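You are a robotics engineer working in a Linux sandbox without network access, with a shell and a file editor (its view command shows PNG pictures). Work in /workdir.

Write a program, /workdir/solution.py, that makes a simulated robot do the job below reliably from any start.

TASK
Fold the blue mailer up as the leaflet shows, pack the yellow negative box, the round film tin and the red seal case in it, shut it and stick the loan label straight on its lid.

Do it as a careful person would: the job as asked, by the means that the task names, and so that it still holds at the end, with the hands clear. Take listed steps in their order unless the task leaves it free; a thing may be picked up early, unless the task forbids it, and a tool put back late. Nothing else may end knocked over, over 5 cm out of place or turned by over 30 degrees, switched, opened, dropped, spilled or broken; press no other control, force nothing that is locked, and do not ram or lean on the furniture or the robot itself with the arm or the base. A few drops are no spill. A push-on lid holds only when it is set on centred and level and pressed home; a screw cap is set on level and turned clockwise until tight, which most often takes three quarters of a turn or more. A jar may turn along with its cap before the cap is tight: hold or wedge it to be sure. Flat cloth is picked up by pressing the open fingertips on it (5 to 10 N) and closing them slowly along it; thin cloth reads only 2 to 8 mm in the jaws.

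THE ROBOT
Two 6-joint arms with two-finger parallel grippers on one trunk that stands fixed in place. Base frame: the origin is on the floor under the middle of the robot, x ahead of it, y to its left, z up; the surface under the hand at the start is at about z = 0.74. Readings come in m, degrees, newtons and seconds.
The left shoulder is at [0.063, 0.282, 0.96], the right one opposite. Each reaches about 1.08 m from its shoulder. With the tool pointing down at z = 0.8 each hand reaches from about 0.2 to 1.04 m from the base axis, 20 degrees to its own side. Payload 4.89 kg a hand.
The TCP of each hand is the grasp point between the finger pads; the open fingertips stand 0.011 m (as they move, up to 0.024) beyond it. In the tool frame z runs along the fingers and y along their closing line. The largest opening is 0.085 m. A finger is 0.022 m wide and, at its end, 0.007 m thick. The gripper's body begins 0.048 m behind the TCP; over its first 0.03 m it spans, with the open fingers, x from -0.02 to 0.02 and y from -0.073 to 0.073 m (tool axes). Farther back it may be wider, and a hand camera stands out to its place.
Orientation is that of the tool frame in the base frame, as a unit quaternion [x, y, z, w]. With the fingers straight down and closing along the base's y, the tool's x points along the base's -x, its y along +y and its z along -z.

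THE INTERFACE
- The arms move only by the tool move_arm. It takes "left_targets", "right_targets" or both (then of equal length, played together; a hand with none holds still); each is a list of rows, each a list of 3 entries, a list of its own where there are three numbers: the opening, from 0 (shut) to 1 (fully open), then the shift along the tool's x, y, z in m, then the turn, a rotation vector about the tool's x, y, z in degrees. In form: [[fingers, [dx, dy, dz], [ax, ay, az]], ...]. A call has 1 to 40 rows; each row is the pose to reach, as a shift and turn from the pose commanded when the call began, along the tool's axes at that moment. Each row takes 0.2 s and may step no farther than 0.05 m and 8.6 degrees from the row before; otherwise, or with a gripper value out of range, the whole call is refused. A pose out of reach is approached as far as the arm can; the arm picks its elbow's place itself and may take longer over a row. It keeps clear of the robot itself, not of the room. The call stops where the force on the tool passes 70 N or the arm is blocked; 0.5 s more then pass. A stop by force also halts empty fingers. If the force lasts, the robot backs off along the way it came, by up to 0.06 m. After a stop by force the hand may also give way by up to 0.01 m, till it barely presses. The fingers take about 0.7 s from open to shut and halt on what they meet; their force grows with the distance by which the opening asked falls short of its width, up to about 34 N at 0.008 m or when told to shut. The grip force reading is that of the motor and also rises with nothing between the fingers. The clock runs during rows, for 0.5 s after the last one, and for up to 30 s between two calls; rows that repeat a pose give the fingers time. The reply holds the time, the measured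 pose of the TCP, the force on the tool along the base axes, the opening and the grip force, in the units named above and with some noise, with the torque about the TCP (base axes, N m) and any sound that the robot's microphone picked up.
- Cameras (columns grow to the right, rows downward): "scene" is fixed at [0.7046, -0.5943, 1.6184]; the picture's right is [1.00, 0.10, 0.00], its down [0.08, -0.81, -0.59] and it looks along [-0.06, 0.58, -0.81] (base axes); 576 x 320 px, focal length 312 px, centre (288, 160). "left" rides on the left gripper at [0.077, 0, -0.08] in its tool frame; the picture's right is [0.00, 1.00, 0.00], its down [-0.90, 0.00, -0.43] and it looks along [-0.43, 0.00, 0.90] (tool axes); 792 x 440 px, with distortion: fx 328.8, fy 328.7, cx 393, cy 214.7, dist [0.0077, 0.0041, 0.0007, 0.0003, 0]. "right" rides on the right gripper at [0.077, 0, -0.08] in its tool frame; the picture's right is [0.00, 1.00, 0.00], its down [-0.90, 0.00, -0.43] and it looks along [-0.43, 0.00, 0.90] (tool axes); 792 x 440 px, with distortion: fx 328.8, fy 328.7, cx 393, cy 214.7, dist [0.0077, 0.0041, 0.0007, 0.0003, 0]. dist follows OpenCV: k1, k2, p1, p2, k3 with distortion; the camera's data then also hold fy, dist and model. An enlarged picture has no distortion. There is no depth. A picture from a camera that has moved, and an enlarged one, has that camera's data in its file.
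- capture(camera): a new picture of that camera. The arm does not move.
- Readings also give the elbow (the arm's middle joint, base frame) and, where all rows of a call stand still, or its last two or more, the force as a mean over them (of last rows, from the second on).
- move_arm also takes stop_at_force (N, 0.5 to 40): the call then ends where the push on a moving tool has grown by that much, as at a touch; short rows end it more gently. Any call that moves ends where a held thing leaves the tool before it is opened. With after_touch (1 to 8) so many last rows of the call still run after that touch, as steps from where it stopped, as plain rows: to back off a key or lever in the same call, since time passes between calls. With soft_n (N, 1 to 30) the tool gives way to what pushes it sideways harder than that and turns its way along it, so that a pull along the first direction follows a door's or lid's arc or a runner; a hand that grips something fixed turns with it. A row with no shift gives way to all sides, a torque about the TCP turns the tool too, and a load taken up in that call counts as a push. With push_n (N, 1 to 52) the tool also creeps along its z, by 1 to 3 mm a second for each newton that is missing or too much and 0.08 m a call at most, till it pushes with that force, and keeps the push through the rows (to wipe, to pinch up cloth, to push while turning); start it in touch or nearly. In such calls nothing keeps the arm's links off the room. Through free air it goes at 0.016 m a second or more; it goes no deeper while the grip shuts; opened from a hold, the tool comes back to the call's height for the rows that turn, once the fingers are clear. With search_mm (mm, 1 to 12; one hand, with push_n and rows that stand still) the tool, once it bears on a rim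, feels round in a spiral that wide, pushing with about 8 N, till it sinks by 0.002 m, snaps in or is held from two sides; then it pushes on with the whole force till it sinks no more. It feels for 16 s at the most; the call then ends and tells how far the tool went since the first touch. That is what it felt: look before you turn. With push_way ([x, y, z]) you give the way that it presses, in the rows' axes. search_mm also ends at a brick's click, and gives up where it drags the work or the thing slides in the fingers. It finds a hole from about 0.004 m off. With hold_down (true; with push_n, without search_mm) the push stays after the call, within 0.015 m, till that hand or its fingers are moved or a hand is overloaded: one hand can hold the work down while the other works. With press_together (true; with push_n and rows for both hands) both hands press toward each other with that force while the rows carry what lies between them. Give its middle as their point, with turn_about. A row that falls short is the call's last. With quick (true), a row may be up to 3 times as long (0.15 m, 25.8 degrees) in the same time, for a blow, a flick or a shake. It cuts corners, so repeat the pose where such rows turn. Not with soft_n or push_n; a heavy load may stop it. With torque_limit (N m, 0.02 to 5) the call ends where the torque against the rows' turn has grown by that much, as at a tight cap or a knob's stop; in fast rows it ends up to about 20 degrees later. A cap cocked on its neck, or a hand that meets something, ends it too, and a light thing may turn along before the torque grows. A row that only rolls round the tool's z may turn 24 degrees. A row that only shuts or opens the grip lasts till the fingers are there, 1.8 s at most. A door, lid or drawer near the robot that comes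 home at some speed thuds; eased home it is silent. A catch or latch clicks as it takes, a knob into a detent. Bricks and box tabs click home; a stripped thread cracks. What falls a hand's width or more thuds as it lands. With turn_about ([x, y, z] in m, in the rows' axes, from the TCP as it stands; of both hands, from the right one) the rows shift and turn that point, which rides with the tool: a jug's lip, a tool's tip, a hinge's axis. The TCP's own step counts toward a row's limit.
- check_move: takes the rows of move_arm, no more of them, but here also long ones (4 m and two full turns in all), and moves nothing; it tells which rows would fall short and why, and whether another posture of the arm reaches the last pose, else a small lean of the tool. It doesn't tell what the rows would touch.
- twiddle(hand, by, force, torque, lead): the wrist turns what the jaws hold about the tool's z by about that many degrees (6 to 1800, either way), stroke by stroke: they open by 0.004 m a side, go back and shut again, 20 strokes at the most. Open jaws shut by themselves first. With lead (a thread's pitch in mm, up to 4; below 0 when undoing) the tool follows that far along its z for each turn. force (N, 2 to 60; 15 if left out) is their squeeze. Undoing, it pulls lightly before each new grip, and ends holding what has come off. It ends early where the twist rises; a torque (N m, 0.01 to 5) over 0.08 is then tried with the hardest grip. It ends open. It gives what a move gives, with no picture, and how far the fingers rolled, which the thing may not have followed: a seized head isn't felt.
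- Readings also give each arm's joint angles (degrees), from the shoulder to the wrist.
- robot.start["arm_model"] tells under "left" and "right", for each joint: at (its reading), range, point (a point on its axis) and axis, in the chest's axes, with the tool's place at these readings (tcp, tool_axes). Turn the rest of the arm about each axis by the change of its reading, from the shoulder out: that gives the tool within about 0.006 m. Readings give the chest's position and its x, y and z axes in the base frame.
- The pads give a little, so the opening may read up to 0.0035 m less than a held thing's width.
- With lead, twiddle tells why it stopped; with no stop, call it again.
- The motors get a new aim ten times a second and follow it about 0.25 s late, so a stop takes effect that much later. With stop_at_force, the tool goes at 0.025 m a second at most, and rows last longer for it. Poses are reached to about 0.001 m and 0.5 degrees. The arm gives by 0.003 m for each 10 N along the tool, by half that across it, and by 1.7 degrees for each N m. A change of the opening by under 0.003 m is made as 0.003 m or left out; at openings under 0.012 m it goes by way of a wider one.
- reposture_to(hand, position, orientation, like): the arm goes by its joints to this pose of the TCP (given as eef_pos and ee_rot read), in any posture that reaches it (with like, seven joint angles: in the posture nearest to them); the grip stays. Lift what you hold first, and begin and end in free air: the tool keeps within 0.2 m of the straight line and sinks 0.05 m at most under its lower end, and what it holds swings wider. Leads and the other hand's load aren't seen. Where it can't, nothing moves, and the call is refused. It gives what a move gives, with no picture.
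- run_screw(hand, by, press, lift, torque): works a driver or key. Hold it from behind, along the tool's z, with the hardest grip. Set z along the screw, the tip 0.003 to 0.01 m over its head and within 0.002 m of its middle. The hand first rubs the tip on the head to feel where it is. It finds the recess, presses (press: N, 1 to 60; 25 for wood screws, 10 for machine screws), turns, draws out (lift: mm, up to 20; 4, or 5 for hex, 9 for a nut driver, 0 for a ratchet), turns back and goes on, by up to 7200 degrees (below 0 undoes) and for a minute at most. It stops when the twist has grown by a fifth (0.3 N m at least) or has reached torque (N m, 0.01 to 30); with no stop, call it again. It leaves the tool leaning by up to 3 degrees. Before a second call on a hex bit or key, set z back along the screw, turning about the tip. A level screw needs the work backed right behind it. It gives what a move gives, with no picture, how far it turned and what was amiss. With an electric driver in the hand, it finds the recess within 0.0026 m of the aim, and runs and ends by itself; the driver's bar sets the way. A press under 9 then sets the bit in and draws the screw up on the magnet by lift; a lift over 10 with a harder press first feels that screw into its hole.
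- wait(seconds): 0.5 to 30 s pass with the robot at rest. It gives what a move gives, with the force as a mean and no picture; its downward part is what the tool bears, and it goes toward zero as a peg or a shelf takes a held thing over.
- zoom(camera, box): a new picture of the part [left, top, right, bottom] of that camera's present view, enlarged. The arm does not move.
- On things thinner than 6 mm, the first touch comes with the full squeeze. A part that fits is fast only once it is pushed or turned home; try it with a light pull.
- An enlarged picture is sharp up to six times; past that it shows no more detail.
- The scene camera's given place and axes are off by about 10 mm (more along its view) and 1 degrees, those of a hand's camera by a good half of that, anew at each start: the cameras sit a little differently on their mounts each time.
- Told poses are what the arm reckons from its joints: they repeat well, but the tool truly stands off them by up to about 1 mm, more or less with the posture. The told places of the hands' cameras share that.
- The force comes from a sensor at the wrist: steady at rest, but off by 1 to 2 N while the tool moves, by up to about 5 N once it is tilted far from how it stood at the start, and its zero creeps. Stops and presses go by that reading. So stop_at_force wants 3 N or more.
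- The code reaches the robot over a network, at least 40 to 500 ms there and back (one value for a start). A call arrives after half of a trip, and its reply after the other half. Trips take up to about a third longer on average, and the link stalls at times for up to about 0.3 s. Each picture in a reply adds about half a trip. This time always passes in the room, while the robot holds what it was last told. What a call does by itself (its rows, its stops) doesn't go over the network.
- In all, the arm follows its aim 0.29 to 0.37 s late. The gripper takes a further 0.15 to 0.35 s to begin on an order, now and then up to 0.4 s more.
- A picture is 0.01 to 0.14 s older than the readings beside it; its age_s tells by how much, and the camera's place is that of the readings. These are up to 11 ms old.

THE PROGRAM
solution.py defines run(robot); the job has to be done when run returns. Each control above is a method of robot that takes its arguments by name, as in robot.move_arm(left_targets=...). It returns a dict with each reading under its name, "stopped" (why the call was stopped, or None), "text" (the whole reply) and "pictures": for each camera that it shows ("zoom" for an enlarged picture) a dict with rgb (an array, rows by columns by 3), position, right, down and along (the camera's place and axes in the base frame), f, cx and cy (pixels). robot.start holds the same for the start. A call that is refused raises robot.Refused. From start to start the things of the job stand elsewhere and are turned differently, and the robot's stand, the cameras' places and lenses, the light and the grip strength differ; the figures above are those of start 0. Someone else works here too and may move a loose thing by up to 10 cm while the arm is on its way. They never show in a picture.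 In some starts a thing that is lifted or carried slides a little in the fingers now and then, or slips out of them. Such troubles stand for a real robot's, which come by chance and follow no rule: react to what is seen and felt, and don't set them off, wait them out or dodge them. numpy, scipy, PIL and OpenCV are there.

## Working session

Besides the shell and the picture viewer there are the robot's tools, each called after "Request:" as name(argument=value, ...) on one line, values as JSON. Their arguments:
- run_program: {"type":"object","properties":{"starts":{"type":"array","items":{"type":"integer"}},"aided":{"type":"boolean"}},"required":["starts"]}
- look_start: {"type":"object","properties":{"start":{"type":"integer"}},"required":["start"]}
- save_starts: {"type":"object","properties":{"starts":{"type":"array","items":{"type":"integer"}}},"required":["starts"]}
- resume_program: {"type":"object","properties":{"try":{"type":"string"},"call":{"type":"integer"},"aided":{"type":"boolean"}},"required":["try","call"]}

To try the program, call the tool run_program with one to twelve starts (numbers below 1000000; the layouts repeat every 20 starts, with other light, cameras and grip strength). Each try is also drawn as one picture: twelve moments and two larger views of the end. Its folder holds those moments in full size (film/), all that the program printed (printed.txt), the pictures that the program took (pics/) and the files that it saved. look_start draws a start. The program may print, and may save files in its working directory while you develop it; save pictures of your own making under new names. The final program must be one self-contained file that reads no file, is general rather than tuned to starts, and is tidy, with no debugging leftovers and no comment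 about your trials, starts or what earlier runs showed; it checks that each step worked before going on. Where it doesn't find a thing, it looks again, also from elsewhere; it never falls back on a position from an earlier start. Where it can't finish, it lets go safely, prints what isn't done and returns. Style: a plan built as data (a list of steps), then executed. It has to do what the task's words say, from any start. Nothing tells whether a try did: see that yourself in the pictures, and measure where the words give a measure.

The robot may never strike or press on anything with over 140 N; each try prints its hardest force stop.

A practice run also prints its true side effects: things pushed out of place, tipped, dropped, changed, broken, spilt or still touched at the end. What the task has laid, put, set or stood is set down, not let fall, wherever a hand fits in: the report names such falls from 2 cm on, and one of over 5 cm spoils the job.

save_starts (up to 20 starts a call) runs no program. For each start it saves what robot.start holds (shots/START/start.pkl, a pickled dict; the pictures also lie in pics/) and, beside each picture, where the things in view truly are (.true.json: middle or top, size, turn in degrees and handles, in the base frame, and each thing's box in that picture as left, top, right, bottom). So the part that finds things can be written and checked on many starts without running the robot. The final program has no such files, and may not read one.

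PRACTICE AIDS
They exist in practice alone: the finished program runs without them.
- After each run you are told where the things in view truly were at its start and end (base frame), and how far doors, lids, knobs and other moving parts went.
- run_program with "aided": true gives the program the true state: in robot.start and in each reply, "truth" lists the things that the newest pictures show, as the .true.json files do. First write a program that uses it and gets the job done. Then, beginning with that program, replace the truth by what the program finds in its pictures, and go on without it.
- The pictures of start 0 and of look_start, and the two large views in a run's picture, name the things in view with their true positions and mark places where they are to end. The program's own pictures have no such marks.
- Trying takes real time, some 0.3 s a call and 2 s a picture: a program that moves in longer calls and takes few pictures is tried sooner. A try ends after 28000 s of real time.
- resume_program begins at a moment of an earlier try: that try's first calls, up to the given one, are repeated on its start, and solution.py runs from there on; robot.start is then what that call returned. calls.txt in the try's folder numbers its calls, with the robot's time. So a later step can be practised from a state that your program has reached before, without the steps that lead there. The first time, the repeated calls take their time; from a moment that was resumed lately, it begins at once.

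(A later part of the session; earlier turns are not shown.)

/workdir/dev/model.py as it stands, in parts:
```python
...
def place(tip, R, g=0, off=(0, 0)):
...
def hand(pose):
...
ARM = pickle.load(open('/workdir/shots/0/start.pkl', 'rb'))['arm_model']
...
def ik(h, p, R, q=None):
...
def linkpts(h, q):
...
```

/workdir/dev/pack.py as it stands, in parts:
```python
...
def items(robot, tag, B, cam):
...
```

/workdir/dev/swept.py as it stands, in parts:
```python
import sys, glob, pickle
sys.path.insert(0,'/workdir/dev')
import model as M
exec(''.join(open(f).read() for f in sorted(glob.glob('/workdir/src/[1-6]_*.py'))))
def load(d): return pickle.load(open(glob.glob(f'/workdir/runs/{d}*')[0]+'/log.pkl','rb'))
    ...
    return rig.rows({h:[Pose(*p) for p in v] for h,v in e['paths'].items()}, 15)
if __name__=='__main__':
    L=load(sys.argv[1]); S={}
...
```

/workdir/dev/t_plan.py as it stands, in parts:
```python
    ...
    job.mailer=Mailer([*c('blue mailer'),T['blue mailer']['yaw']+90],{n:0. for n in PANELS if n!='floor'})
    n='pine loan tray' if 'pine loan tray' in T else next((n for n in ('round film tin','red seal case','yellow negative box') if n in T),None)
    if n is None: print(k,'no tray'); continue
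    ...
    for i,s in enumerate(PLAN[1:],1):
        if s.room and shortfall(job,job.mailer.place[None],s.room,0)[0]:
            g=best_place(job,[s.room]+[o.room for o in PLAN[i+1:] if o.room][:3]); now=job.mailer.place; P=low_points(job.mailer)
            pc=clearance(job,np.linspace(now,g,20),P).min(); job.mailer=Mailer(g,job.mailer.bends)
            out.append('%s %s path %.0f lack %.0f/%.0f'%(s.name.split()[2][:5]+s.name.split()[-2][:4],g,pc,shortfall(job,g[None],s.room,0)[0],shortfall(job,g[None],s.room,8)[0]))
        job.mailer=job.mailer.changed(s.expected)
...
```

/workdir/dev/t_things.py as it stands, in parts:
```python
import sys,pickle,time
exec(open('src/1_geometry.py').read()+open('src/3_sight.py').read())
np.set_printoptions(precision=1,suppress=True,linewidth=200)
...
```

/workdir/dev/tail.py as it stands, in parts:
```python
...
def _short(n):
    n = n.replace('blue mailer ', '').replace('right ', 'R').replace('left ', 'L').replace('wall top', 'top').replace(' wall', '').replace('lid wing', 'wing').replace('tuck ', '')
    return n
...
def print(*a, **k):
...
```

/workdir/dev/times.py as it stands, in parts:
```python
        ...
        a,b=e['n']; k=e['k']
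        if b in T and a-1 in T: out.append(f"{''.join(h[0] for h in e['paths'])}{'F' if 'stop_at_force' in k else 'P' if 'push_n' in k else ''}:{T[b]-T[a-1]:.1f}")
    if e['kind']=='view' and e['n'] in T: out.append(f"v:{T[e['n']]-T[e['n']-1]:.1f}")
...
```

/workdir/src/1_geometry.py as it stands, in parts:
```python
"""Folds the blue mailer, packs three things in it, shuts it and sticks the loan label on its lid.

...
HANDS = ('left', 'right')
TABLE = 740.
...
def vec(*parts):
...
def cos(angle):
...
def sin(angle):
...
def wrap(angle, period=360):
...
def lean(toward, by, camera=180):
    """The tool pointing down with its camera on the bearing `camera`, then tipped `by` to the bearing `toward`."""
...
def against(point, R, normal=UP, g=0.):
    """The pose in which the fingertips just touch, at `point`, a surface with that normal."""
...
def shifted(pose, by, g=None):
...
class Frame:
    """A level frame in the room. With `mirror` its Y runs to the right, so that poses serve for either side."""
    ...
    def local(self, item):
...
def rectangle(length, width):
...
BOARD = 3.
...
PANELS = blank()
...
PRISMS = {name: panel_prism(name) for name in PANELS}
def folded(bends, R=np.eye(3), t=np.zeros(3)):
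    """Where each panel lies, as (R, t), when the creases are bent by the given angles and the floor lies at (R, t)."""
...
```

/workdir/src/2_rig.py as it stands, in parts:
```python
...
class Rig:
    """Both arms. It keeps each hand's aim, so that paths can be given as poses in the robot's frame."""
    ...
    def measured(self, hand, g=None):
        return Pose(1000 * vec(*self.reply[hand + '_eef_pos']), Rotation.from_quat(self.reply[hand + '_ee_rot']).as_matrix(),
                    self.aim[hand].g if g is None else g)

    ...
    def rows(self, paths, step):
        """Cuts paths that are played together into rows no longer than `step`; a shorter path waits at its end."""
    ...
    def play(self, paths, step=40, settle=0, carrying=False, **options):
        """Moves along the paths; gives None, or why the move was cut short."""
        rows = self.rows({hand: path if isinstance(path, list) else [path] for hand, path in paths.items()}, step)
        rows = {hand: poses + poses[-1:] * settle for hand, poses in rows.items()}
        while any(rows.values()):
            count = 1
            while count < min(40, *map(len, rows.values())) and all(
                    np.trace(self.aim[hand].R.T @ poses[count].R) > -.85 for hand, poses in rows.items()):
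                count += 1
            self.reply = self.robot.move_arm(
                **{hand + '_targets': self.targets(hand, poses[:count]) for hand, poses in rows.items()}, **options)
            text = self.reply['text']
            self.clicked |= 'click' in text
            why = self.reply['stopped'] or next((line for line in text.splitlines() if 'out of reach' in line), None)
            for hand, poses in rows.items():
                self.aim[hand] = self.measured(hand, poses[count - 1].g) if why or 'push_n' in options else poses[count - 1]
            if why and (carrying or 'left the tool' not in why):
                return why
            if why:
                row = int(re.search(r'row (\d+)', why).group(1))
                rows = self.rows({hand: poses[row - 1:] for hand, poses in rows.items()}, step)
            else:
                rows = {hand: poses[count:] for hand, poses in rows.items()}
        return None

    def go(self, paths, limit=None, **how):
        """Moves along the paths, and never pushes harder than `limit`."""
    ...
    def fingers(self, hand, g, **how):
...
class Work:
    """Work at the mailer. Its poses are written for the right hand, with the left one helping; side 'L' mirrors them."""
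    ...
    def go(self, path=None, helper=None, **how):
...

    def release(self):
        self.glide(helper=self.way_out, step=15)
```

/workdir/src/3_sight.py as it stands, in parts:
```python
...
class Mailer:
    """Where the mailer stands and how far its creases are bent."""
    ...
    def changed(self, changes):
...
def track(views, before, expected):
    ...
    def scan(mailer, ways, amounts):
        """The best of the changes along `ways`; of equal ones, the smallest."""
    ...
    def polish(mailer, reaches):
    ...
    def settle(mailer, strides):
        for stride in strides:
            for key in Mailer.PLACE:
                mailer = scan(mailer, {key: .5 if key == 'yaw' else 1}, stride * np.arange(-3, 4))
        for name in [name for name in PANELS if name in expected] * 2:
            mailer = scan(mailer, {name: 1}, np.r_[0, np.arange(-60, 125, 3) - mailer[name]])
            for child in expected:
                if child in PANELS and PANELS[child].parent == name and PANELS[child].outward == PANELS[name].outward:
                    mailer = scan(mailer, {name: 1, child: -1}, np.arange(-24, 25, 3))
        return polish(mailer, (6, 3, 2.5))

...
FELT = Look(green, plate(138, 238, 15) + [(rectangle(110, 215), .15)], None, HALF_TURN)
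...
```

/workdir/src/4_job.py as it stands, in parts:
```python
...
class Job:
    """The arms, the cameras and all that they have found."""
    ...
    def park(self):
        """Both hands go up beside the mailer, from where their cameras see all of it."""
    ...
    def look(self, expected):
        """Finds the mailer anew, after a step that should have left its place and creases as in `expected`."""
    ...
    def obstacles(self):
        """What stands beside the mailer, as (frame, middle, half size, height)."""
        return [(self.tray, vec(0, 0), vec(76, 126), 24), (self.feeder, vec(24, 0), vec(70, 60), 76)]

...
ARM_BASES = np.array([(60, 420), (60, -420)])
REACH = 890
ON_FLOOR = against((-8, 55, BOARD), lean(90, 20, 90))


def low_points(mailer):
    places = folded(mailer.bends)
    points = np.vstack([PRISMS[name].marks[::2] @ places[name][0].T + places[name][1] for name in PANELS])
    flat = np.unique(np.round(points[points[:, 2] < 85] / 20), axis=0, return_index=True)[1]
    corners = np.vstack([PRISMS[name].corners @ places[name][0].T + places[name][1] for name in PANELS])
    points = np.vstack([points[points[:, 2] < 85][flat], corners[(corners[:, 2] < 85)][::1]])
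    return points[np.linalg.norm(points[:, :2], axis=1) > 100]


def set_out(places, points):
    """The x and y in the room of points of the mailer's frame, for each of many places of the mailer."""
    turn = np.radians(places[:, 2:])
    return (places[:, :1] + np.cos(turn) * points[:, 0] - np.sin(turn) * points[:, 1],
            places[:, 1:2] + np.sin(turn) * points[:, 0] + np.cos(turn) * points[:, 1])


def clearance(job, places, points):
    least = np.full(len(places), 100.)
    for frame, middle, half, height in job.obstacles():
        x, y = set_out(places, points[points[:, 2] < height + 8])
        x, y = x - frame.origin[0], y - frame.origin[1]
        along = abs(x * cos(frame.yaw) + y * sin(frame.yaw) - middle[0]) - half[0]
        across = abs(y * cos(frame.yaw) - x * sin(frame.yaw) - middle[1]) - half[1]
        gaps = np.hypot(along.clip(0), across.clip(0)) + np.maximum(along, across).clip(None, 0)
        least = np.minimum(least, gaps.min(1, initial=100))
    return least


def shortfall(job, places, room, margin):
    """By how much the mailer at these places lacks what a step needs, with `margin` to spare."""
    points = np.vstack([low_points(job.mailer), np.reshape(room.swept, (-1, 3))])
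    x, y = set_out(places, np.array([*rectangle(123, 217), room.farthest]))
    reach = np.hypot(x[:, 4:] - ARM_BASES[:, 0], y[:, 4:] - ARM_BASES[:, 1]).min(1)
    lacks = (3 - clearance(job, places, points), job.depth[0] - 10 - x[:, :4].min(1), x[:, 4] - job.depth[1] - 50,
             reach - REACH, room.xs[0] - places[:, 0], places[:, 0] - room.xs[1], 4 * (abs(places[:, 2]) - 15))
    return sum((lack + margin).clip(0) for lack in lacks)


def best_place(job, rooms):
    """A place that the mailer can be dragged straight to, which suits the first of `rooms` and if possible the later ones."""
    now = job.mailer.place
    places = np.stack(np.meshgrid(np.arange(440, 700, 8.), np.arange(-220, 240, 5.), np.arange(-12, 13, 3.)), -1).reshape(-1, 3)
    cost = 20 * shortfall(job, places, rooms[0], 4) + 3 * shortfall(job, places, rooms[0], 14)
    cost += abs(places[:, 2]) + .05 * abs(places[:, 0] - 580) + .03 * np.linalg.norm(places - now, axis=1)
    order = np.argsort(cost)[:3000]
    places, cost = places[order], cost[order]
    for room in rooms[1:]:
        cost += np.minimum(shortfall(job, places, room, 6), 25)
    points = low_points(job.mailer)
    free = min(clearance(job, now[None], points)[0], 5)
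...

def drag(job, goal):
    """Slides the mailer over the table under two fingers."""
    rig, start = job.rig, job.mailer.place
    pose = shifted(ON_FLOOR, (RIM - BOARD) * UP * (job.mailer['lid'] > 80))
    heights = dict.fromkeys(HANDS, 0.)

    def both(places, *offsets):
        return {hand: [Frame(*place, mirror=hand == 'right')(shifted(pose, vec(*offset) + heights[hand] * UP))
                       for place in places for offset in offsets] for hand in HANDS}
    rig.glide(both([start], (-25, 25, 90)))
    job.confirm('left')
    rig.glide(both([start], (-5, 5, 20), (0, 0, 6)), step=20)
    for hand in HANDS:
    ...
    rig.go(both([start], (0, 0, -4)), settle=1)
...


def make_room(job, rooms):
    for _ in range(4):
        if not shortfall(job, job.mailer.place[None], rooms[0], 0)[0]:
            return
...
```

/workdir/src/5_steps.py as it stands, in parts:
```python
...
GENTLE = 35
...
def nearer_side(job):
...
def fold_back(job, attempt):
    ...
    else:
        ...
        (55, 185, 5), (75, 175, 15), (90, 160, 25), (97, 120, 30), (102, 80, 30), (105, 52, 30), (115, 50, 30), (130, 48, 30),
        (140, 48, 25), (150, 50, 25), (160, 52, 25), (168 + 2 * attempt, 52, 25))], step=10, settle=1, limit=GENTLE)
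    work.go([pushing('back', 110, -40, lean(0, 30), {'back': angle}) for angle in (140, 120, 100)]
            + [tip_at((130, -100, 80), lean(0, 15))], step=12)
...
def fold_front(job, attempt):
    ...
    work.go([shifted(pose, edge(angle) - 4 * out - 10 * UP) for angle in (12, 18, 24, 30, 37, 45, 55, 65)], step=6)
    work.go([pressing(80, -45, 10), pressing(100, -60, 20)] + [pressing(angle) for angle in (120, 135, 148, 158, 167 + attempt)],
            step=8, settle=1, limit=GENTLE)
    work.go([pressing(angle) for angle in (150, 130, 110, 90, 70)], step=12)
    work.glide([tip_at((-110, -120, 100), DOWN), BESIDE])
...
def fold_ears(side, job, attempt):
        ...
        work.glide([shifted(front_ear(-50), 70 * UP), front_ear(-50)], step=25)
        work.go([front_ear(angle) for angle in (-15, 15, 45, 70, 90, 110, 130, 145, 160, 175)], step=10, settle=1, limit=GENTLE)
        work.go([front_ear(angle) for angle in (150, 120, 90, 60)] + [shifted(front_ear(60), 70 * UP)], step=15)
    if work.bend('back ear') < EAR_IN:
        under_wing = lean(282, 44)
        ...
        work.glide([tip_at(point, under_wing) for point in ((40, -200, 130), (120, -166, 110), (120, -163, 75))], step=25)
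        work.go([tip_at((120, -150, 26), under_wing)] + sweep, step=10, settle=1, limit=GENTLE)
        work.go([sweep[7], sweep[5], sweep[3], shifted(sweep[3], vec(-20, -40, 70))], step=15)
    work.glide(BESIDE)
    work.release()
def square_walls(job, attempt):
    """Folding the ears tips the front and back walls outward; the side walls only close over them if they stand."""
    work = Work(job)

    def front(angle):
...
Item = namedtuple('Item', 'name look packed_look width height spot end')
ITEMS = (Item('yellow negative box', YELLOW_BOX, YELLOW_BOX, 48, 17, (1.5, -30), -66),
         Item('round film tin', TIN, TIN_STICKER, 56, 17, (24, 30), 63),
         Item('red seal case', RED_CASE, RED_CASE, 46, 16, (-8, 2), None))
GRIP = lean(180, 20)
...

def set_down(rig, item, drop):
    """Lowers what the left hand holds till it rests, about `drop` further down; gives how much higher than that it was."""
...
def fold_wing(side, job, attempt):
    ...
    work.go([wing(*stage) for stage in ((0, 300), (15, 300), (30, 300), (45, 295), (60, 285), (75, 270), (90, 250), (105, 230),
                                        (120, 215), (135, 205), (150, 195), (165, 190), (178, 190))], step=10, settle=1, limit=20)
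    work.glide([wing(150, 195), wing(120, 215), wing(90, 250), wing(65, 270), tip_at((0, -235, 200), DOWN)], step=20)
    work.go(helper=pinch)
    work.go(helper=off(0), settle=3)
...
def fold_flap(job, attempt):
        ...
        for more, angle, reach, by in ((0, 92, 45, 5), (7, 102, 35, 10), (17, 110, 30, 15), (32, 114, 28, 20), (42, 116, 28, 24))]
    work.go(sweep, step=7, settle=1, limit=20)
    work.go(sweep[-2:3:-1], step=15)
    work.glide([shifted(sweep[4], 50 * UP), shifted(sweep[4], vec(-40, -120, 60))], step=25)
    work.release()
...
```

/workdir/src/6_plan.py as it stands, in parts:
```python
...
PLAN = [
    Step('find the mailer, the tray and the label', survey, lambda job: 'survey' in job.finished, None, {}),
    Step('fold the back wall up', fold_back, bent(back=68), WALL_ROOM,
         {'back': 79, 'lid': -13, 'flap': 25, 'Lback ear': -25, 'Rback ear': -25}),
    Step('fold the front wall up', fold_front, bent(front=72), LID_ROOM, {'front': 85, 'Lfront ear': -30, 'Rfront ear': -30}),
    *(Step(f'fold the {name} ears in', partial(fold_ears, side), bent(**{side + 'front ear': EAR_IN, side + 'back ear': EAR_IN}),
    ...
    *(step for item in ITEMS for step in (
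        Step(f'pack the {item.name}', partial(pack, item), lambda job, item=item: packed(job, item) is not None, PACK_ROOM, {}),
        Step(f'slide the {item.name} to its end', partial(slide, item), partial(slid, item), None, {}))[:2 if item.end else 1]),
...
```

```bash
cd /workdir; python3 - <<'E'
import re
def sub(p, old, new, n=1):
    s=open(p).read(); assert s.count(old)>=1, (p, old); assert n==0 or s.count(old)==n, (p, old, s.count(old)); open(p,'w').write(s.replace(old,new))
def between(p, a, b, new):
    s=open(p).read(); i=s.index(a); j=s.index(b,i); open(p,'w').write(s[:i]+new+s[j:])
J='src/4_job.py'
between(J,'def low_points','def set_out','''def low_points(mailer):
    """The mailer's outline, once as low as the tray and once as low as the feeder."""
    places = folded(mailer.bends)
    points = np.vstack([np.vstack([PRISMS[name].corners, PRISMS[name].marks]) @ R.T + t for name, (R, t) in places.items()])
    points = points[np.argsort(-np.hypot(points[:, 0], points[:, 1]))]
    layers = [points[points[:, 2] < height] for height in (32, 84)]
    return np.unique(np.vstack([layer[np.unique(np.degrees(np.arctan2(layer[:, 1], layer[:, 0])) // 3, return_index=True)[1]]
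                                for layer in layers]), axis=0)


''')
between(J,'def set_out','def drag','''def set_out(places, points):
    """The x and y in the room of points of the mailer's frame, for each of many places of the mailer."""
    places, points = np.float32(places), np.float32(points)
    turn = np.radians(places[:, 2:])
    return (places[:, :1] + np.cos(turn) * points[:, 0] - np.sin(turn) * points[:, 1],
            places[:, 1:2] + np.sin(turn) * points[:, 0] + np.cos(turn) * points[:, 1])


def clearance(job, places, points):
    least = np.full(len(places), 100.)
    for frame, middle, half, height in job.obstacles():
        seen = np.c_[frame.local(np.c_[places[:, :2], 0 * least])[:, :2] - middle, places[:, 2] - frame.yaw]
        along, across = (abs(part) - size for part, size in zip(set_out(seen, points[points[:, 2] < height + 8]), half))
        least = np.minimum(least, np.maximum(np.maximum(along, across), .707 * (along + across)).min(1, initial=100))
    return least


def lacks(job, places, room):
    """By how much the mailer at these places misses each thing that a step needs; below 0 it has that much to spare."""
    points = np.vstack([low_points(job.mailer), HOLDERS, np.reshape(room.swept, (-1, 3))])
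    x, y = set_out(places, [*rectangle(123, 217), room.farthest])
    reach = np.hypot(x[:, 4:] - ARM_BASES[:, 0], y[:, 4:] - ARM_BASES[:, 1]).min(1)
    return np.array([3 - clearance(job, places, points), job.depth[0] - 10 - x[:, :4].min(1), x[:, 4] - job.depth[1] - 50,
                     reach - REACH, room.xs[0] - places[:, 0], places[:, 0] - room.xs[1], 4 * (abs(places[:, 2]) - 15)])


def best_place(job, rooms):
    """A place that the mailer can be dragged straight to, which suits the first of `rooms` and if possible the later ones."""
    now = job.mailer.place
    grid = np.meshgrid(np.arange(*rooms[0].xs, 8.) + 5, np.arange(-220, 240, 5.), np.arange(-12, 13, 4.))
    places = np.stack(grid, -1).reshape(-1, 3)
    lack = lacks(job, places, rooms[0])
    cost = (20 * (lack + 4).clip(0) + 3 * (lack + 14).clip(0)).sum(0)
    cost += abs(places[:, 2]) + .05 * abs(places[:, 0] - 580) + .03 * np.linalg.norm(places - now, axis=1)
    order = np.argsort(cost)[:2000]
    places, cost = places[order], cost[order]
    for room in rooms[1:]:
        cost += np.minimum((lacks(job, places, room) + 6).clip(0).sum(0), 25)
    points = np.vstack([low_points(job.mailer), HOLDERS])
    free = min(clearance(job, now[None], points)[0], 5)
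    for share in np.linspace(.1, 1, 10):
        cost += 30 * (free - clearance(job, now + share * (places - now), points)).clip(0)
    return places[cost.argmin()]


''')
sub(J,"ON_FLOOR = against((-8, 55, BOARD), lean(90, 20, 90))\n","ON_FLOOR = against((-8, 55, BOARD), lean(90, 20, 90))\nHOLDERS = [(x, y, 60) for x in (-32, 16) for y in (-195, 195)]  # the cameras of hands that bear on the floor\n")
sub(J,'''    """Slides the mailer over the table under two fingers."""
    rig, start = job.rig, job.mailer.place
''','''    """Slides the mailer over the table under two fingers; they go a little farther, since they creep on the card."""
    rig, start = job.rig, job.mailer.place
    goal = start + 1.1 * (goal - start)
''')
sub(J,"        if not shortfall(job, job.mailer.place[None], rooms[0], 0)[0]:","        if lacks(job, job.mailer.place[None], rooms[0]).max() <= 0:")
sub(J,"[(self.tray, vec(0, 0), vec(76, 126), 24), (self.feeder, vec(24, 0), vec(70, 60), 76)]","[(self.tray, (0, 0), (76, 126), 24), (self.feeder, (24, 0), (70, 60), 76)]")
S='src/3_sight.py'
between(S,"        for name in [name for name in PANELS if name in expected] * 2:","        return polish(mailer, (6, 3, 2.5))",'''        for coarse in (True, False):
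            for name in [name for name in PANELS if name in expected]:
                amounts = np.r_[0, np.arange(-60, 125, 6) - mailer[name]] if coarse else np.arange(-6, 7, 2)
                mailer = scan(mailer, {name: 1}, amounts)
                for child in expected:
                    if child in PANELS and PANELS[child].parent == name and PANELS[child].outward == PANELS[name].outward:
                        mailer = scan(mailer, {name: 1, child: -1}, np.arange(-4, 5) * (6 if coarse else 2))
''')
R='src/2_rig.py'
sub(R,'''    def release(self):''','''    def dwell(self, seconds):
        """A crease that is held bent for a while springs back less."""
        if seconds:
            self.job.robot.wait(seconds=seconds)

    def release(self):''')
T='src/5_steps.py'
sub(T,"(168 + 2 * attempt, 52, 25))], step=10, settle=1, limit=GENTLE)\n","(168, 52, 25))], step=10, settle=1, limit=GENTLE)\n    work.dwell(7 + 4 * attempt)\n")
sub(T,"158, 167 + attempt)],\n            step=8, settle=1, limit=GENTLE)\n","158, 167)],\n            step=8, settle=1, limit=GENTLE)\n    work.dwell(5 + 4 * attempt)\n")
sub(T,"160, 175)], step=10, settle=1, limit=GENTLE)\n","160, 175)], step=10, settle=1, limit=GENTLE)\n        work.dwell(3 * attempt)\n")
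sub(T,"+ sweep, step=10, settle=1, limit=GENTLE)\n","+ sweep, step=10, settle=1, limit=GENTLE)\n        work.dwell(3 * attempt)\n")
sub(T,"(178, 190))], step=10, settle=1, limit=20)\n","(178, 190))], step=10, settle=1, limit=20)\n    work.dwell(2 * attempt)\n")
sub(T,"    work.go(sweep, step=7, settle=1, limit=20)\n","    work.go(sweep, step=7, settle=1, limit=20)\n    work.dwell(2 + 3 * attempt)\n")
sub('dev/t_plan.py',"shortfall(job,job.mailer.place[None],s.room,0)[0]:","lacks(job,job.mailer.place[None],s.room).max()>0:")
sub('dev/t_plan.py',"lack %.0f/%.0f'","lack %.0f'"); sub('dev/t_plan.py',"shortfall(job,g[None],s.room,0)[0],shortfall(job,g[None],s.room,8)[0]","lacks(job,g[None],s.room).max()")
E
python3 dev/t_plan.py
```

```text
0 [462. 930.] backwall [529. -20.   0.] path 20 lack -14 | rightears [561. -15.   8.] path 13 lack -7 | leftwall [545. -45.   0.] path 8 lack -14 | labelthe [591. -45.   0.] path 100 lack -21 1s
1 [507. 983.] backwall [585.  55.  12.] path 3 lack -5 0s
2 [393. 858.] backwall [ 529. -100.    0.] path 17 lack -14 | rightears [ 513. -185.  -12.] path 16 lack -11 | labelthe [ 591. -110.    0.] path 50 lack -17 1s
3 [325. 776.] backwall [513.  45.  12.] path 24 lack -10 | rightwall [577. 105.   0.] path 28 lack -17 1s
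4 [439. 910.] backwall [529. -20.   0.] path 15 lack -14 | labelthe [591. -20.   0.] path 100 lack -21 1s
5 [518. 980.] backwall [ 577. -105.    0.] path 8 lack -5 | rightears [585.  15.   0.] path 20 lack -15 1s
6 [515. 958.] backwall [ 593. -130.   -8.] path 9 lack -12 | rightears [585. -80.   0.] path 14 lack -15 1s
7 [449. 920.] backwall [553. -80.   0.] path 37 lack -18 | labelthe [591. -80.   0.] path 100 lack -21 1s
8 [378. 845.] backwall [521.  10.   0.] path 19 lack -16 | leftwall [537. -15.   0.] path 19 lack -15 | labelthe [591. -15.   0.] path 100 lack -21 1s
9 [369. 846.] backwall [553. -35.  -8.] path 2 lack -15 | labelthe [591. -35.   0.] path 100 lack -21 1s
10 [489. 929.] backwall [553.  70.   0.] path 17 lack -12 | labelthe [591.  70.   0.] path 100 lack -21 1s
11 [376. 847.] backwall [521.  20. -12.] path 2 lack -12 | rightears [561.  85.  -8.] path 4 lack -6 | leftwall [561.  60.  -8.] path 9 lack -15 | labelthe [591.  60.   0.] path 100 lack -21 1s
12 [318. 762.] backwall [505.   5.  12.] path 15 lack -4 | leftwall [513. -15.  -4.] path 18 lack -13 | labelthe [591. -15.   0.] path 100 lack -21 1s
13 [497. 963.] backwall [ 569. -110.    0.] path 25 lack -14 | rightears [577. -20.   0.] path 27 lack -14 1s
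14 [345. 821.] backwall [ 545. -110.    0.] path 7 lack -16 | rightwall [577. -70.   0.] path 52 lack -18 1s
15 [421. 875.] leftwall [641. -85.   4.] path 4 lack -15 0s
16 [528. 990.] backwall [ 593. -175.    0.] path 5 lack -12 | rightears [ 601. -115.    0.] path 36 lack -17 1s
17 [504. 955.] backwall [ 577. -100.   -4.] path 4 lack -12 | rightears [577.  -5.   0.] path 29 lack -18 1s
18 [377. 833.] labelthe [591. 105.   0.] path 100 lack -21 0s
19 [524. 968.] backwall [601.  90.  12.] path 15 lack -5 | rightwall [593. 130.   0.] path 38 lack -15 1s
```

```bash
cd /workdir; python3 - <<'E'
import pickle
a=pickle.load(open('shots/0/start.pkl','rb'))['arm_model']
for h in a: print(h,a[h]['range'],a[h]['at'])
E
cat > dev/dry.py <<'E'
"""kinematic dry run of the whole plan on given layouts: reach, joint ranges, clearances"""
import sys, glob, json, pickle, time
sys.path.insert(0,'/workdir/dev')
import model as M
from scipy.spatial import cKDTree
exec(''.join(open(f).read() for f in sorted(glob.glob('/workdir/src/[1-6]_*.py'))))
np.set_printoptions(precision=0,suppress=True,linewidth=200)
def lay(k):
    T={}
    for f in glob.glob(f'/workdir/shots/{k}/pics/*.true.json'):
        for t in json.load(open(f))['things']: T[t['name']]=t
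    return T
class Mock:
    class Refused(Exception): pass
    def __init__(s,k):
        s.start=pickle.load(open(f'/workdir/shots/{k}/start.pkl','rb')); s.r=dict(s.start); s.rows=[]; s.clock=0
        s.P={h:(1000*np.array(s.r[h+'_eef_pos']),Rotation.from_quat(s.r[h+'_ee_rot']).as_matrix(),1.) for h in HANDS}
    def move_arm(s,**k):
        T={h:k[h+'_targets'] for h in HANDS if h+'_targets' in k}; n={len(v) for v in T.values()}; assert len(n)==1 and 1<=max(n)<=40
        P0=dict(s.P); s.clock+=.7
        for i in range(max(n)):
            d=0
            for h,v in T.items():
                g,dp,dr=v[i]; p,R,_=P0[h]; new=(p+R@dp*1000,R@Rotation.from_rotvec(dr,True).as_matrix(),g); assert 0<=g<=1,g
                d=max(d,np.linalg.norm(new[0]-s.P[h][0])); assert d<=50 and np.degrees(Rotation.from_matrix(s.P[h][1].T@new[1]).magnitude())<8.6
                s.P[h]=new
            s.clock+=max(.2,d/25*('stop_at_force' in k)); s.rows.append((STEP[0],dict(s.P),JOB[0].mailer,sys._getframe(1) and where()))
        for h in HANDS: s.r[h+'_eef_pos']=s.P[h][0]/1000; s.r[h+'_ee_rot']=Rotation.from_matrix(s.P[h][1]).as_quat(); s.r[h+'_width']=max(.003,s.P[h][2]*.085+.009*(.3<s.P[h][2]<.6))
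        s.r.update(stopped=None,text='click'); return dict(s.r)
    def wait(s,seconds): s.clock+=seconds; return dict(s.r)
def where():
    f=sys._getframe(2)
    while f and (f.f_code.co_name in ('move_arm','play','go','glide','feel','rise','fingers','bear','_feel','hold','release','<dictcomp>')): f=f.f_back
    return f'{f.f_code.co_name}:{f.f_lineno}'
STEP=[0]; JOB=[None]; W={}
def _feel(rig,hand,way,step=2,force=4,**how):
    rig.go({hand:shifted(rig.aim[hand],way*(1-6/np.linalg.norm(way)) if np.linalg.norm(way)>40 else way*.45)},step=step,limit=4); return rig.aim[hand]
Rig.feel=_feel
def _look(job,expected): job.park(); job.mailer=job.mailer.changed(expected); job.robot.clock+=2
Job.look=_look; Job.view=lambda *a,**k: None; Job.confirm=lambda *a: None
def track(v,b,e,*a,**k): return b,1.
def locate(views,look,around,radius,*a,**k):
    for it in ITEMS:
        if look is it.look and radius>40 : return Frame(*W[it.name][:3],around[2])
    if look is FELT: return Frame(*W['tray'],around[2])
    return Frame(*around[:2],0,around[2])
def locate_label(views,around,radius): return Frame(*W['label'],around[2])
def find_blank(views): return Mailer(W['box'],{n:0. for n in PANELS if n!='floor'})
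def calibrate(views,m): return m,{h:np.zeros(6) for h in HANDS},1.
def packed(job,item,*a): return W['in'].get(item.name)
def label_on_lid(job,views): return vec(0,0,0)
def setup(k):
    T=lay(k); c=lambda n:np.array(T[n]['centre'][:2])*1000
    W['box']=(*c('blue mailer'),T['blue mailer']['yaw']+90); W['label']=(*c('loan label'),T['loan label']['yaw']+90); W['in']={}
    n=next(n for n in ('pine loan tray','round film tin') if n in T) if 'pine loan tray' in T or 'round film tin' in T else None
    if n: W['tray']=(*c(n),T[n]['yaw'])
    else:
        n=next(n for n in ('red seal case','yellow negative box') if n in T); y=T[n]['yaw']; W['tray']=(*(c(n)+(81 if n[0]=='r' else -81)*vec(cos(y+90),sin(y+90))),y)
    F=Frame(*W['tray'])
    for it,y in zip(ITEMS,(80,0,-81)): W[it.name]=(*F(vec(0,y,0))[:2],wrap(F.yaw,180))
def dry(k):
    setup(k); robot=Mock(k); job=JOB[0]=Job(robot); times=[]
    for i,step in enumerate(PLAN):
        STEP[0]=i; t=robot.clock
        if step.room: make_room(job,[step.room]+[o.room for o in PLAN[i+1:] if o.room][:3])
        step.do(job,0); job.look(step.expected); times.append(round(robot.clock-t))
        for it in ITEMS:
            if step.name.startswith('pack the '+it.name): W['in'][it.name]=vec(*it.spot,0)
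    return robot,job,times
RANGE=np.array([M.ARM['left']['range'][j] for j in M.J],float)
if __name__=='__main__':
  for k in map(int,sys.argv[1:]):
    robot,job,times=dry(k); print(k,'time',round(robot.clock),times if len(sys.argv)<3 else '')
    q={h:None for h in HANDS}; bad={}; last={}; C={}; L={}
    def note(key,val):
        bad[key]=min(bad.get(key,1e9),val)
    for step,P,m,w in robot.rows:
        for h in HANDS:
            if last.get(h) is P[h]: continue
            last[h]=P[h]; old=q[h]; q[h],e=M.ik(h,P[h][0]/1000,P[h][1],q[h])
            if e>1e-3: note((step,w,h[0],'reach'),-e*1000)
            if old is not None and abs(q[h]-old).max()>25: note((step,w,h[0],'jump'),-abs(q[h]-old).max())
            rg=np.array([M.ARM[h]['range'][j] for j in M.J],float); mg=np.minimum(q[h]-rg[:,0],rg[:,1]-q[h])
            if mg.min()<5: note((step,w,h[0],'joint%d'%(mg.argmin()+1)),mg.min())
            pts,pad=M.hand(P[h]); lk=M.linkpts(h,q[h])*1000; C[h]=np.vstack([np.c_[pts[::4],0*pts[::4,0]],lk]); L[h]=lk
            if job.tray and step>0:
              for nm,(fr,mid,half,ht) in zip(('tray','feeder'),job.obstacles()):
                if (nm=='tray' and w.split(':')[0] in('pick','set_down','let_go')) or (nm=='feeder' and w.startswith('peel')): continue
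                l=fr.local(C[h][:,:3]); d=np.c_[abs(l[:,:2]-mid)-half,C[h][:,2]-TABLE-ht]; d=np.linalg.norm(d.clip(0),axis=1)+d.max(1).clip(None,0)-C[h][:,3]
                if d.min()<6: note((step,w,h[0],nm),d.min())
            z=(np.r_[pts[~pad,2],lk[14:,2]-lk[14:,3]]).min()-TABLE
            if z<8: note((step,w,h[0],'table'),z)
        a,b=C['left'],C['right']; hb=b[:,3]==0
        gap=min((cKDTree(b[hb,:3]).query(a[:,:3])[0]-a[:,3]).min(),(np.linalg.norm(a[:,None,:3]-L['right'][None,:,:3],axis=-1)-a[:,None,3]-L['right'][None,:,3]).min())
        if gap<12: note((step,w,'','arms'),gap)
    print('   '+'; '.join('%d %s %s %s %.0f'%(*key,v) for key,v in bad.items()))
E
time python3 dev/dry.py 6
```

```text
left [[-170.0, 170.0], [-95.0, 112.0], [0.0, 0.0], [2.0, 164.0], [-66.0, 273.0], [-170.0, 170.0], [-175.0, 175.0]] [-1.2, 10.24, 0.0, 91.46, 101.76, 89.97, -1.23]
right [[-170.0, 170.0], [-95.0, 112.0], [0.0, 0.0], [2.0, 164.0], [-66.0, 273.0], [-170.0, 170.0], [-175.0, 175.0]] [15.38, 17.25, 0.0, 87.0, 104.23, 90.01, 15.43]
6 time 898 [18, 108, 59, 71, 54, 42, 63, 63, 37, 19, 36, 19, 37, 35, 35, 35, 32, 52, 83]
   17 lay_label:1315 r table -13
real	0m38.745s
user	0m38.148s
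sys	0m0.280s
```

```bash
cd /workdir; export OMP_NUM_THREADS=1 OPENBLAS_NUM_THREADS=1; (python3 dev/dry.py 0 1 2 3 4 5 7 8 9 > /tmp/dry1.txt 2>&1 &) ; python3 dev/dry.py 10 11 12 13 14 15 16 17 18 19 > /tmp/dry2.txt 2>&1; cat /tmp/dry1.txt /tmp/dry2.txt | cut -c1-600; cat src/[1-6]_*.py | sed -n '1315p'; cat dev/label.py | sed -n '/def peel2/,$p' | cut -c1-220
```

```text
0 time 932 
   17 lay_label:1315 r table -12
1 time 884 
   5 square_walls:1041 r joint3 0; 5 square_walls:1041 r reach -107; 17 lay_label:1315 r table -13
2 time 916 
   3 fold_ears:1018 r feeder -5; 3 fold_ears:1019 r feeder -38; 17 lay_label:1315 r table -14
3 time 900 
   17 peel:1286 r joint3 5; 17 peel:1290 r joint3 4; 17 lay_label:1315 r table -6
4 time 898 
   17 lay_label:1315 r table -11
5 time 909 
   17 lay_label:1315 r table -10
7 time 898 
   17 lay_label:1315 r table -13
8 time 914 
   17 lay_label:1315 r table -11
9 time 893 
   17 peel:1286 r joint3 3; 17 peel:1290 r joint3 1; 17 peel:1291 r joint3 5; 17 lay_label:1315 r table -12
10 time 897 
   17 lay_label:1315 r table -8
11 time 935 
   17 lay_label:1315 r table -8
12 time 916 
   17 peel:1286 r joint3 1; 17 peel:1290 r joint3 -2; 17 peel:1291 r joint3 2; 17 peel:1296 r joint4 2; 17 lay_label:1311 r joint4 2; 17 lay_label:1315 r table -11
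13 time 901 
   17 lay_label:1315 r table -11
14 time 901 
   17 peel:1290 r joint3 1; 17 peel:1291 r joint3 2; 17 lay_label:1311 r joint4 3; 17 lay_label:1315 r table -12
15 time 883 
   17 peel:1286 r joint3 -4; 17 peel:1290 r jump -34; 17 peel:1290 r joint3 -9; 17 peel:1290 r joint4 -15; 17 peel:1291 r joint4 -10; 17 peel:1291 r joint3 -2; 17 peel:1292 r joint3 3; 17 peel:1293 r joint3 3; 17 peel:1296 r joint3 -0; 17 peel:1296 r joint4 -8; 17 lay_label:1311 r joint4 -6; 17 lay_label:1315 r table -14
16 time 899 
   17 lay_label:1315 r table -14
17 time 900 
   17 lay_label:1315 r table -10
18 time 886 
   17 lay_label:1315 r table -6
19 time 897 
   5 square_walls:1041 r jump -28; 5 square_walls:1041 r reach -328; 5 square_walls:1041 r joint3 0; 5 square_walls:1042 r reach -192; 5 square_walls:1042 r joint3 0; 5 square_walls:1044 r reach -200; 5 square_walls:1044 r joint3 0; 17 lay_label:1315 r table -5
    rig.glide({'right': [carrier(holding_label(z * UP, by)) for z, by in ((45, 70), (25, 70), (16, 63), (10, 55))]}, step=6)
def peel2(robot, rig, by=55, Y=-52):
    rig.go(right=looking((690, -428, 815), 230, 180, 0)); t = truth(robot.capture(camera='right'))['loan label']
    L = Frame(t['centre'][0]*1000, t['centre'][1]*1000, t['yaw']+90, 815)
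    P = lambda x, z, g, by=by: tip_at((x, Y, z), lean(180, by, 270), g)
    A = lambda a, r: P(-15.3-r*cos(a), r*sin(a), 0, 90-a)
    rig.go(right=L([P(-90, 70, .35), P(-70, 3, .35)])); rig.go(right=L(P(-28, 3, .35)), step=8, settle=1)
    rig.go(right=L(P(-28, 3, 0)), settle=4); print(rig.width('right'), rig.last['right_grasp_force'])
    rig.go(right=L([A(40, 12.5), A(60, 12.5), A(80, 12.5), A(80, 24)]), step=3); print(rig.force('right'))
    rig.go(right=L([P(-18, 45, 0, 40), P(-25, 75, 0, 80)]), step=10); tell(robot, 'off', 'right', L)
def lay(robot, rig, B, by=80):
    P = lambda x, z, by=by, g=0, y=0: tip_at((-28+x, -72+y, 66+z), lean(180, by, 270), g)
    rig.go(right=B(P(0, 70)), step=20); rig.go(left=B(looking((0, -20, 90), 230, 90, 60))); tell(robot, 'over', 'left', B)
    for k in ((0, 45), (0, 36), (0, 28), (0, 22, 75), (0, 16, 65), (0, 10, 55)):
        rig.go(right=B(P(*k)), step=5, settle=2); print(rig.force('right'), end=''); tell(robot, k, 'left', B)
    R = lean(90, 25, 90)
    for x, y in ((15, 15), (25, -25)):
        rig.go(left=B([against((x, y, 110), R), against((x, y, 72), R)]), free=True); rig.touch('left', -14*UP, 8); print(B.local(rig.measured('left')).p-against((x, y, 66), R).p)
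        if y > 0: rig.by('left', 30*UP)
    rig.bear('left', 10); tell(robot, 'pressed', 'left', B)
    rig.go(right=B(P(0, 11, 55, .14)), settle=3); tell(robot, 'open', 'left', B)
    for k in ((-8, 12), (-16, 13), (-26, 14), (-50, 20)):
        rig.go(right=B(P(*k, 55, .14)), step=4, settle=1); print(rig.force('right'), end=''); tell(robot, k, 'left', B)
    release(rig, 'left', 60); rig.go(right=B(P(-60, 120, 30, 0, -150)), left=B(looking((0, -20, 66), 200, 90, 55))); tell(robot, 'laid', 'left', B)
    rig.go(left=B(looking((0, -20, 66), 220, 180, 0))); tell(robot, 'laid', 'left', B)
```

```bash
cd /workdir; python3 - <<'E'
def sub(p, old, new, n=1):
    s=open(p).read(); assert s.count(old)>=1, (p, old); assert n==0 or s.count(old)==n, (p, old, s.count(old)); open(p,'w').write(s.replace(old,new))
def between(p, a, b, new):
    s=open(p).read(); i=s.index(a); j=s.index(b,i); open(p,'w').write(s[:i]+new+s[j:])
T='src/5_steps.py'
sub(T,'''if they stand."""
    work = Work(job)
''','''if they stand."""
    work = Work(job, nearer_side(job))
''')
E
cat > /tmp/sw.py <<'E'
import sys; sys.argv=['x']; exec(open('/workdir/dev/dry.py').read().split("if __name__")[0])
robot,job,times=dry(7); S={}; last={}
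for step,P,m,w in robot.rows:
    if step==0 or w.split(':')[0] in ('drag','pick','peel','search'): continue
    F=m.frame()
    for h in HANDS:
        if last.get(h) is P[h]: continue
        last[h]=P[h]; Q=F.local(M.hand(P[h])[0]); S.setdefault(step,[]).append(Q[Q[:,2]<84])
for k,v in S.items():
    P=np.vstack(v); print(k,PLAN[k].name)
    for z in (32,84):
        Q=P[P[:,2]<z]; out=[]
        for x in range(-200,400,30):
            q=Q[(Q[:,0]>=x)&(Q[:,0]<x+30)]
            if len(q) and abs(q[:,1]).max()>112: out.append(f'{x}:[{q[:,1].min():.0f},{q[:,1].max():.0f}]')
        if out: print('  z<',z,' '.join(out))
E
python3 /tmp/sw.py
```

```text
1 fold the back wall up
  z< 84 40:[-114,4]
2 fold the front wall up
  z< 84 -170:[-126,27] -140:[-153,27] -110:[-144,90] -80:[-137,87] -50:[-158,78] -20:[-147,91]
3 fold the right ears in
  z< 32 -140:[-137,-111] -110:[-160,-111] -80:[-162,-51] -50:[-161,74] -20:[-144,76] 10:[-165,-52] 40:[-171,-52] 70:[-170,-146] 100:[-170,-146] 130:[-170,-146]
  z< 84 -140:[-179,-75] -110:[-218,-65] -80:[-231,100] -50:[-229,189] -20:[-215,184] 10:[-250,189] 40:[-256,100] 70:[-259,-146] 100:[-263,-146] 130:[-263,-146] 160:[-240,-231]
4 fold the left ears in
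  z< 32 -140:[111,137] -110:[111,160] -80:[51,162] -50:[-74,161] -20:[-76,144] 10:[52,165] 40:[52,171] 70:[146,170] 100:[146,170] 130:[146,170]
  z< 84 -140:[75,179] -110:[65,218] -80:[-100,231] -50:[-189,229] -20:[-184,215] 10:[-189,250] 40:[-100,256] 70:[146,259] 100:[146,263] 130:[146,263] 160:[231,240]
5 stand the front and back walls upright
  z< 84 -50:[50,189] -20:[45,184] 10:[54,189]
6 roll the left wall in
  z< 32 -20:[-76,263] 10:[73,263]
  z< 84 -170:[72,127] -140:[66,127] -110:[66,127] -80:[-100,170] -50:[-189,170] -20:[-184,307] 10:[-189,307]
7 roll the right wall in
  z< 32 -20:[-263,76] 10:[-263,-73]
  z< 84 -170:[-127,-72] -140:[-127,-66] -110:[-127,-66] -80:[-170,100] -50:[-170,189] -20:[-307,184] 10:[-307,189]
8 pack the yellow negative box
9 slide the yellow negative box to its end
10 pack the round film tin
11 slide the round film tin to its end
12 pack the red seal case
13 fold the right wing in
14 fold the left wing in
15 fold the flap in
  z< 84 -20:[104,134] 10:[104,134]
16 shut the lid
  z< 84 -20:[-11,134] 10:[104,134]
17 lay the label on the lid
18 press the label on
```

```bash
cd /workdir; cat runs/040_start6/pics/610_left.json | tr -d ' \n' | cut -c1-600; echo; cut -c1-200 runs/040_start6/printed.txt | head -40; cut -c1-260 runs/032_start6/printed.txt; python3 dev/mont.py view/a.png 3 0.66 runs/040_start6/pics/{594_right,597_left,603_left,610_left,630_left,632_left}.png runs/032_start6/pics/{439_left,440_right,461_left,482_left,492_left,493_right}.png
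```

```text
{"position":[0.6352,0.1244,0.9458],"right":[0.9995,-0.0309,-0.0044],"down":[-0.0117,-0.5013,0.8652],"along":[-0.029,-0.8647,-0.5014],"f":328.8,"cx":393.0,"cy":214.7,"fy":328.7,"dist":[0.0077,0.0041,0.0007,0.0003,0],"model":"radial","age_s":0.043}

0.8 15.8
[ 2.2 -1.3 -0.5]
off [(' label', [1.0, 0.0, 55.0], 7.0, 31, [0.839, 0.901])]
over [(' label', [-2.0, -21.0, 114.0], 7.0, 31, [0.823, 0.886])]
[ 5.8 -0.4 -0.6](0, 45) [(' label', [-1.0, -21.0, 93.0], 5.0, 28, [0.805, 0.86])]
[ 6.4 -0.8 -0.9](0, 36) [(' label', [-0.0, -20.0, 87.0], 3.0, 23, [0.805, 0.849])]
[ 5.8 -0.2 -0.8](0, 28) [(' label', [2.0, -20.0, 82.0], 2.0, 19, [0.805, 0.839])]
[ 5.7 -0.7 -0.9](0, 22, 75) [(' label', [3.0, -20.0, 79.0], 1.0, 15, [0.805, 0.832])]
[ 5.3 -0.4 -0.7](0, 16, 65) [(' label', [3.0, -19.0, 77.0], 0.0, 9, [0.806, 0.828])]
[ 4.5 -0.4 -0.1](0, 10, 55) [(' label', [2.0, -19.0, 74.0], -1.0, 2, [0.804, 0.824])]
[ 1.2 -0.3 -1.8]
[-0.8  0.4 -1.6]
pressed [(' label', [3.0, -20.0, 72.0], -1.0, 2, [0.802, 0.823])]
open [(' label', [3.0, -20.0, 70.0], -1.0, 2, [0.802, 0.819])]
[ 5.1 -0.6 -0.2](-8, 12) [(' label', [2.0, -20.0, 68.0], -1.0, 2, [0.802, 0.815])]
[ 5.2 -0.8 -0.4](-16, 13) [(' label', [2.0, -20.0, 65.0], -1.0, 2, [0.802, 0.807])]
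[ 5.2 -0.6 -0.6](-26, 14) [(' label', [2.0, -20.0, 65.0], -1.0, 2, [0.802, 0.807])]
[ 4.8 -0.3 -0.6](-50, 20) [(' label', [2.0, -20.0, 65.0], -1.0, 2, [0.802, 0.807])]
laid [(' label', [2.0, -20.0, 65.0], -1.0, 2, [0.802, 0.807])]
laid [(' label', [2.0, -20.0, 65.0], -1.0, 2, [0.802, 0.807])]
walls [630. -53. 741.] -2.0 0 Lbear 90 Linner 88 Louter 90 Ltop 91 Rinner 100 Router 90 Rtop 79
park [('y', [78.0, 351.0, 13.0], -88, 0), ('r', [-3.0, 348.0, 13.0], -88, 0), ('r', [-84.0, 345.0, 13.0], -88, 0)] box [0. 0. 1.]
tray [('y', [78.0, 351.0, 13.0], -88, 0), ('r', [-3.0, 348.0, 13.0], -88, 0), ('r', [-84.0, 345.0, 13.0], -88, 0)] box [0. 0. 1.]
grip 47.199999999999996 19.2
over [('y', [3.0, -31.0, 96.0], 0, 0), ('r', [-3.0, 348.0, 13.0], -88, 0), ('r', [-84.0, 345.0, 13.0], -88, 0)] box [0. 0. 1.]
True True [ 0.4 -0.6 -0.4]
up [('y', [3.0, -31.0, 11.0], 0, 0), ('r', [-3.0, 348.0, 13.0], -88, 0), ('r', [-84.0, 345.0, 13.0], -88, 0)] box [0. 0. 1.]
pushed [('y', [5.0, -66.0, 11.0], 5, 0), ('r', [-3.0, 348.0, 13.0], -88, 0), ('r', [-84.0, 345.0, 13.0], -88, 0)] box [ 0.2 -7.   1. ]
tray [('y', [5.0, -66.0, 11.0], 5, 0), ('r', [-3.0, 348.0, 13.0], -88, 0), ('r', [-84.0, 345.0, 13.0], -88, 0)] box [ 0.2 -7.   1. ]
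grip 55.599999999999994 18.8
over [('y', [5.0, -66.0, 11.0], 5, 0), ('r', [26.0, 30.0, 96.0], 0, 1), ('r', [-84.0, 345.0, 13.0], -88, 0)] box [ 0.2 -7.   1. ]
True True [-0.8  0.5 -0.1]
up [('y', [5.0, -65.0, 11.0], 5, 0), ('r', [26.0, 31.0, 11.0], 0, 0)] box [ 0.2 -6.   1. ]
pushed [('y', [5.0, -65.0, 11.0], 5, 0), ('r', [28.0, 62.0, 11.0], 1, 0)] box [ 0.2 -5.   1. ]
tray [('y', [5.0, -65.0, 11.0], 5, 0), ('r', [28.0, 62.0, 11.0], 1, 0), ('r', [-84.0, 345.0, 13.0], -88, 0)] box [ 0.2 -5.   1. ]
grip 46.0 19.8
over [('y', [5.0, -65.0, 11.0], 5, 0), ('r', [28.0, 62.0, 11.0], 1, 0), ('r', [-8.0, 1.0, 96.0], 0, 0)] box [ 0.2 -5.   1. ]
True True [ 0.3 -0.9 -0.1]
up [('y', [5.0, -65.0, 11.0], 5, 0), ('r', [28.0, 62.0, 11.0], 1, 0), ('r', [-7.0, 2.0, 11.0], 0, 0)] box [ 0.2 -5.   1. ]
end [('y', [5.0, -65.0, 11.0], 5, 0), ('r', [28.0, 62.0, 11.0], 1, 0), ('r', [-7.0, 2.0, 11.0], 0, 0)] box [ 0.2 -5.   1. ]
```

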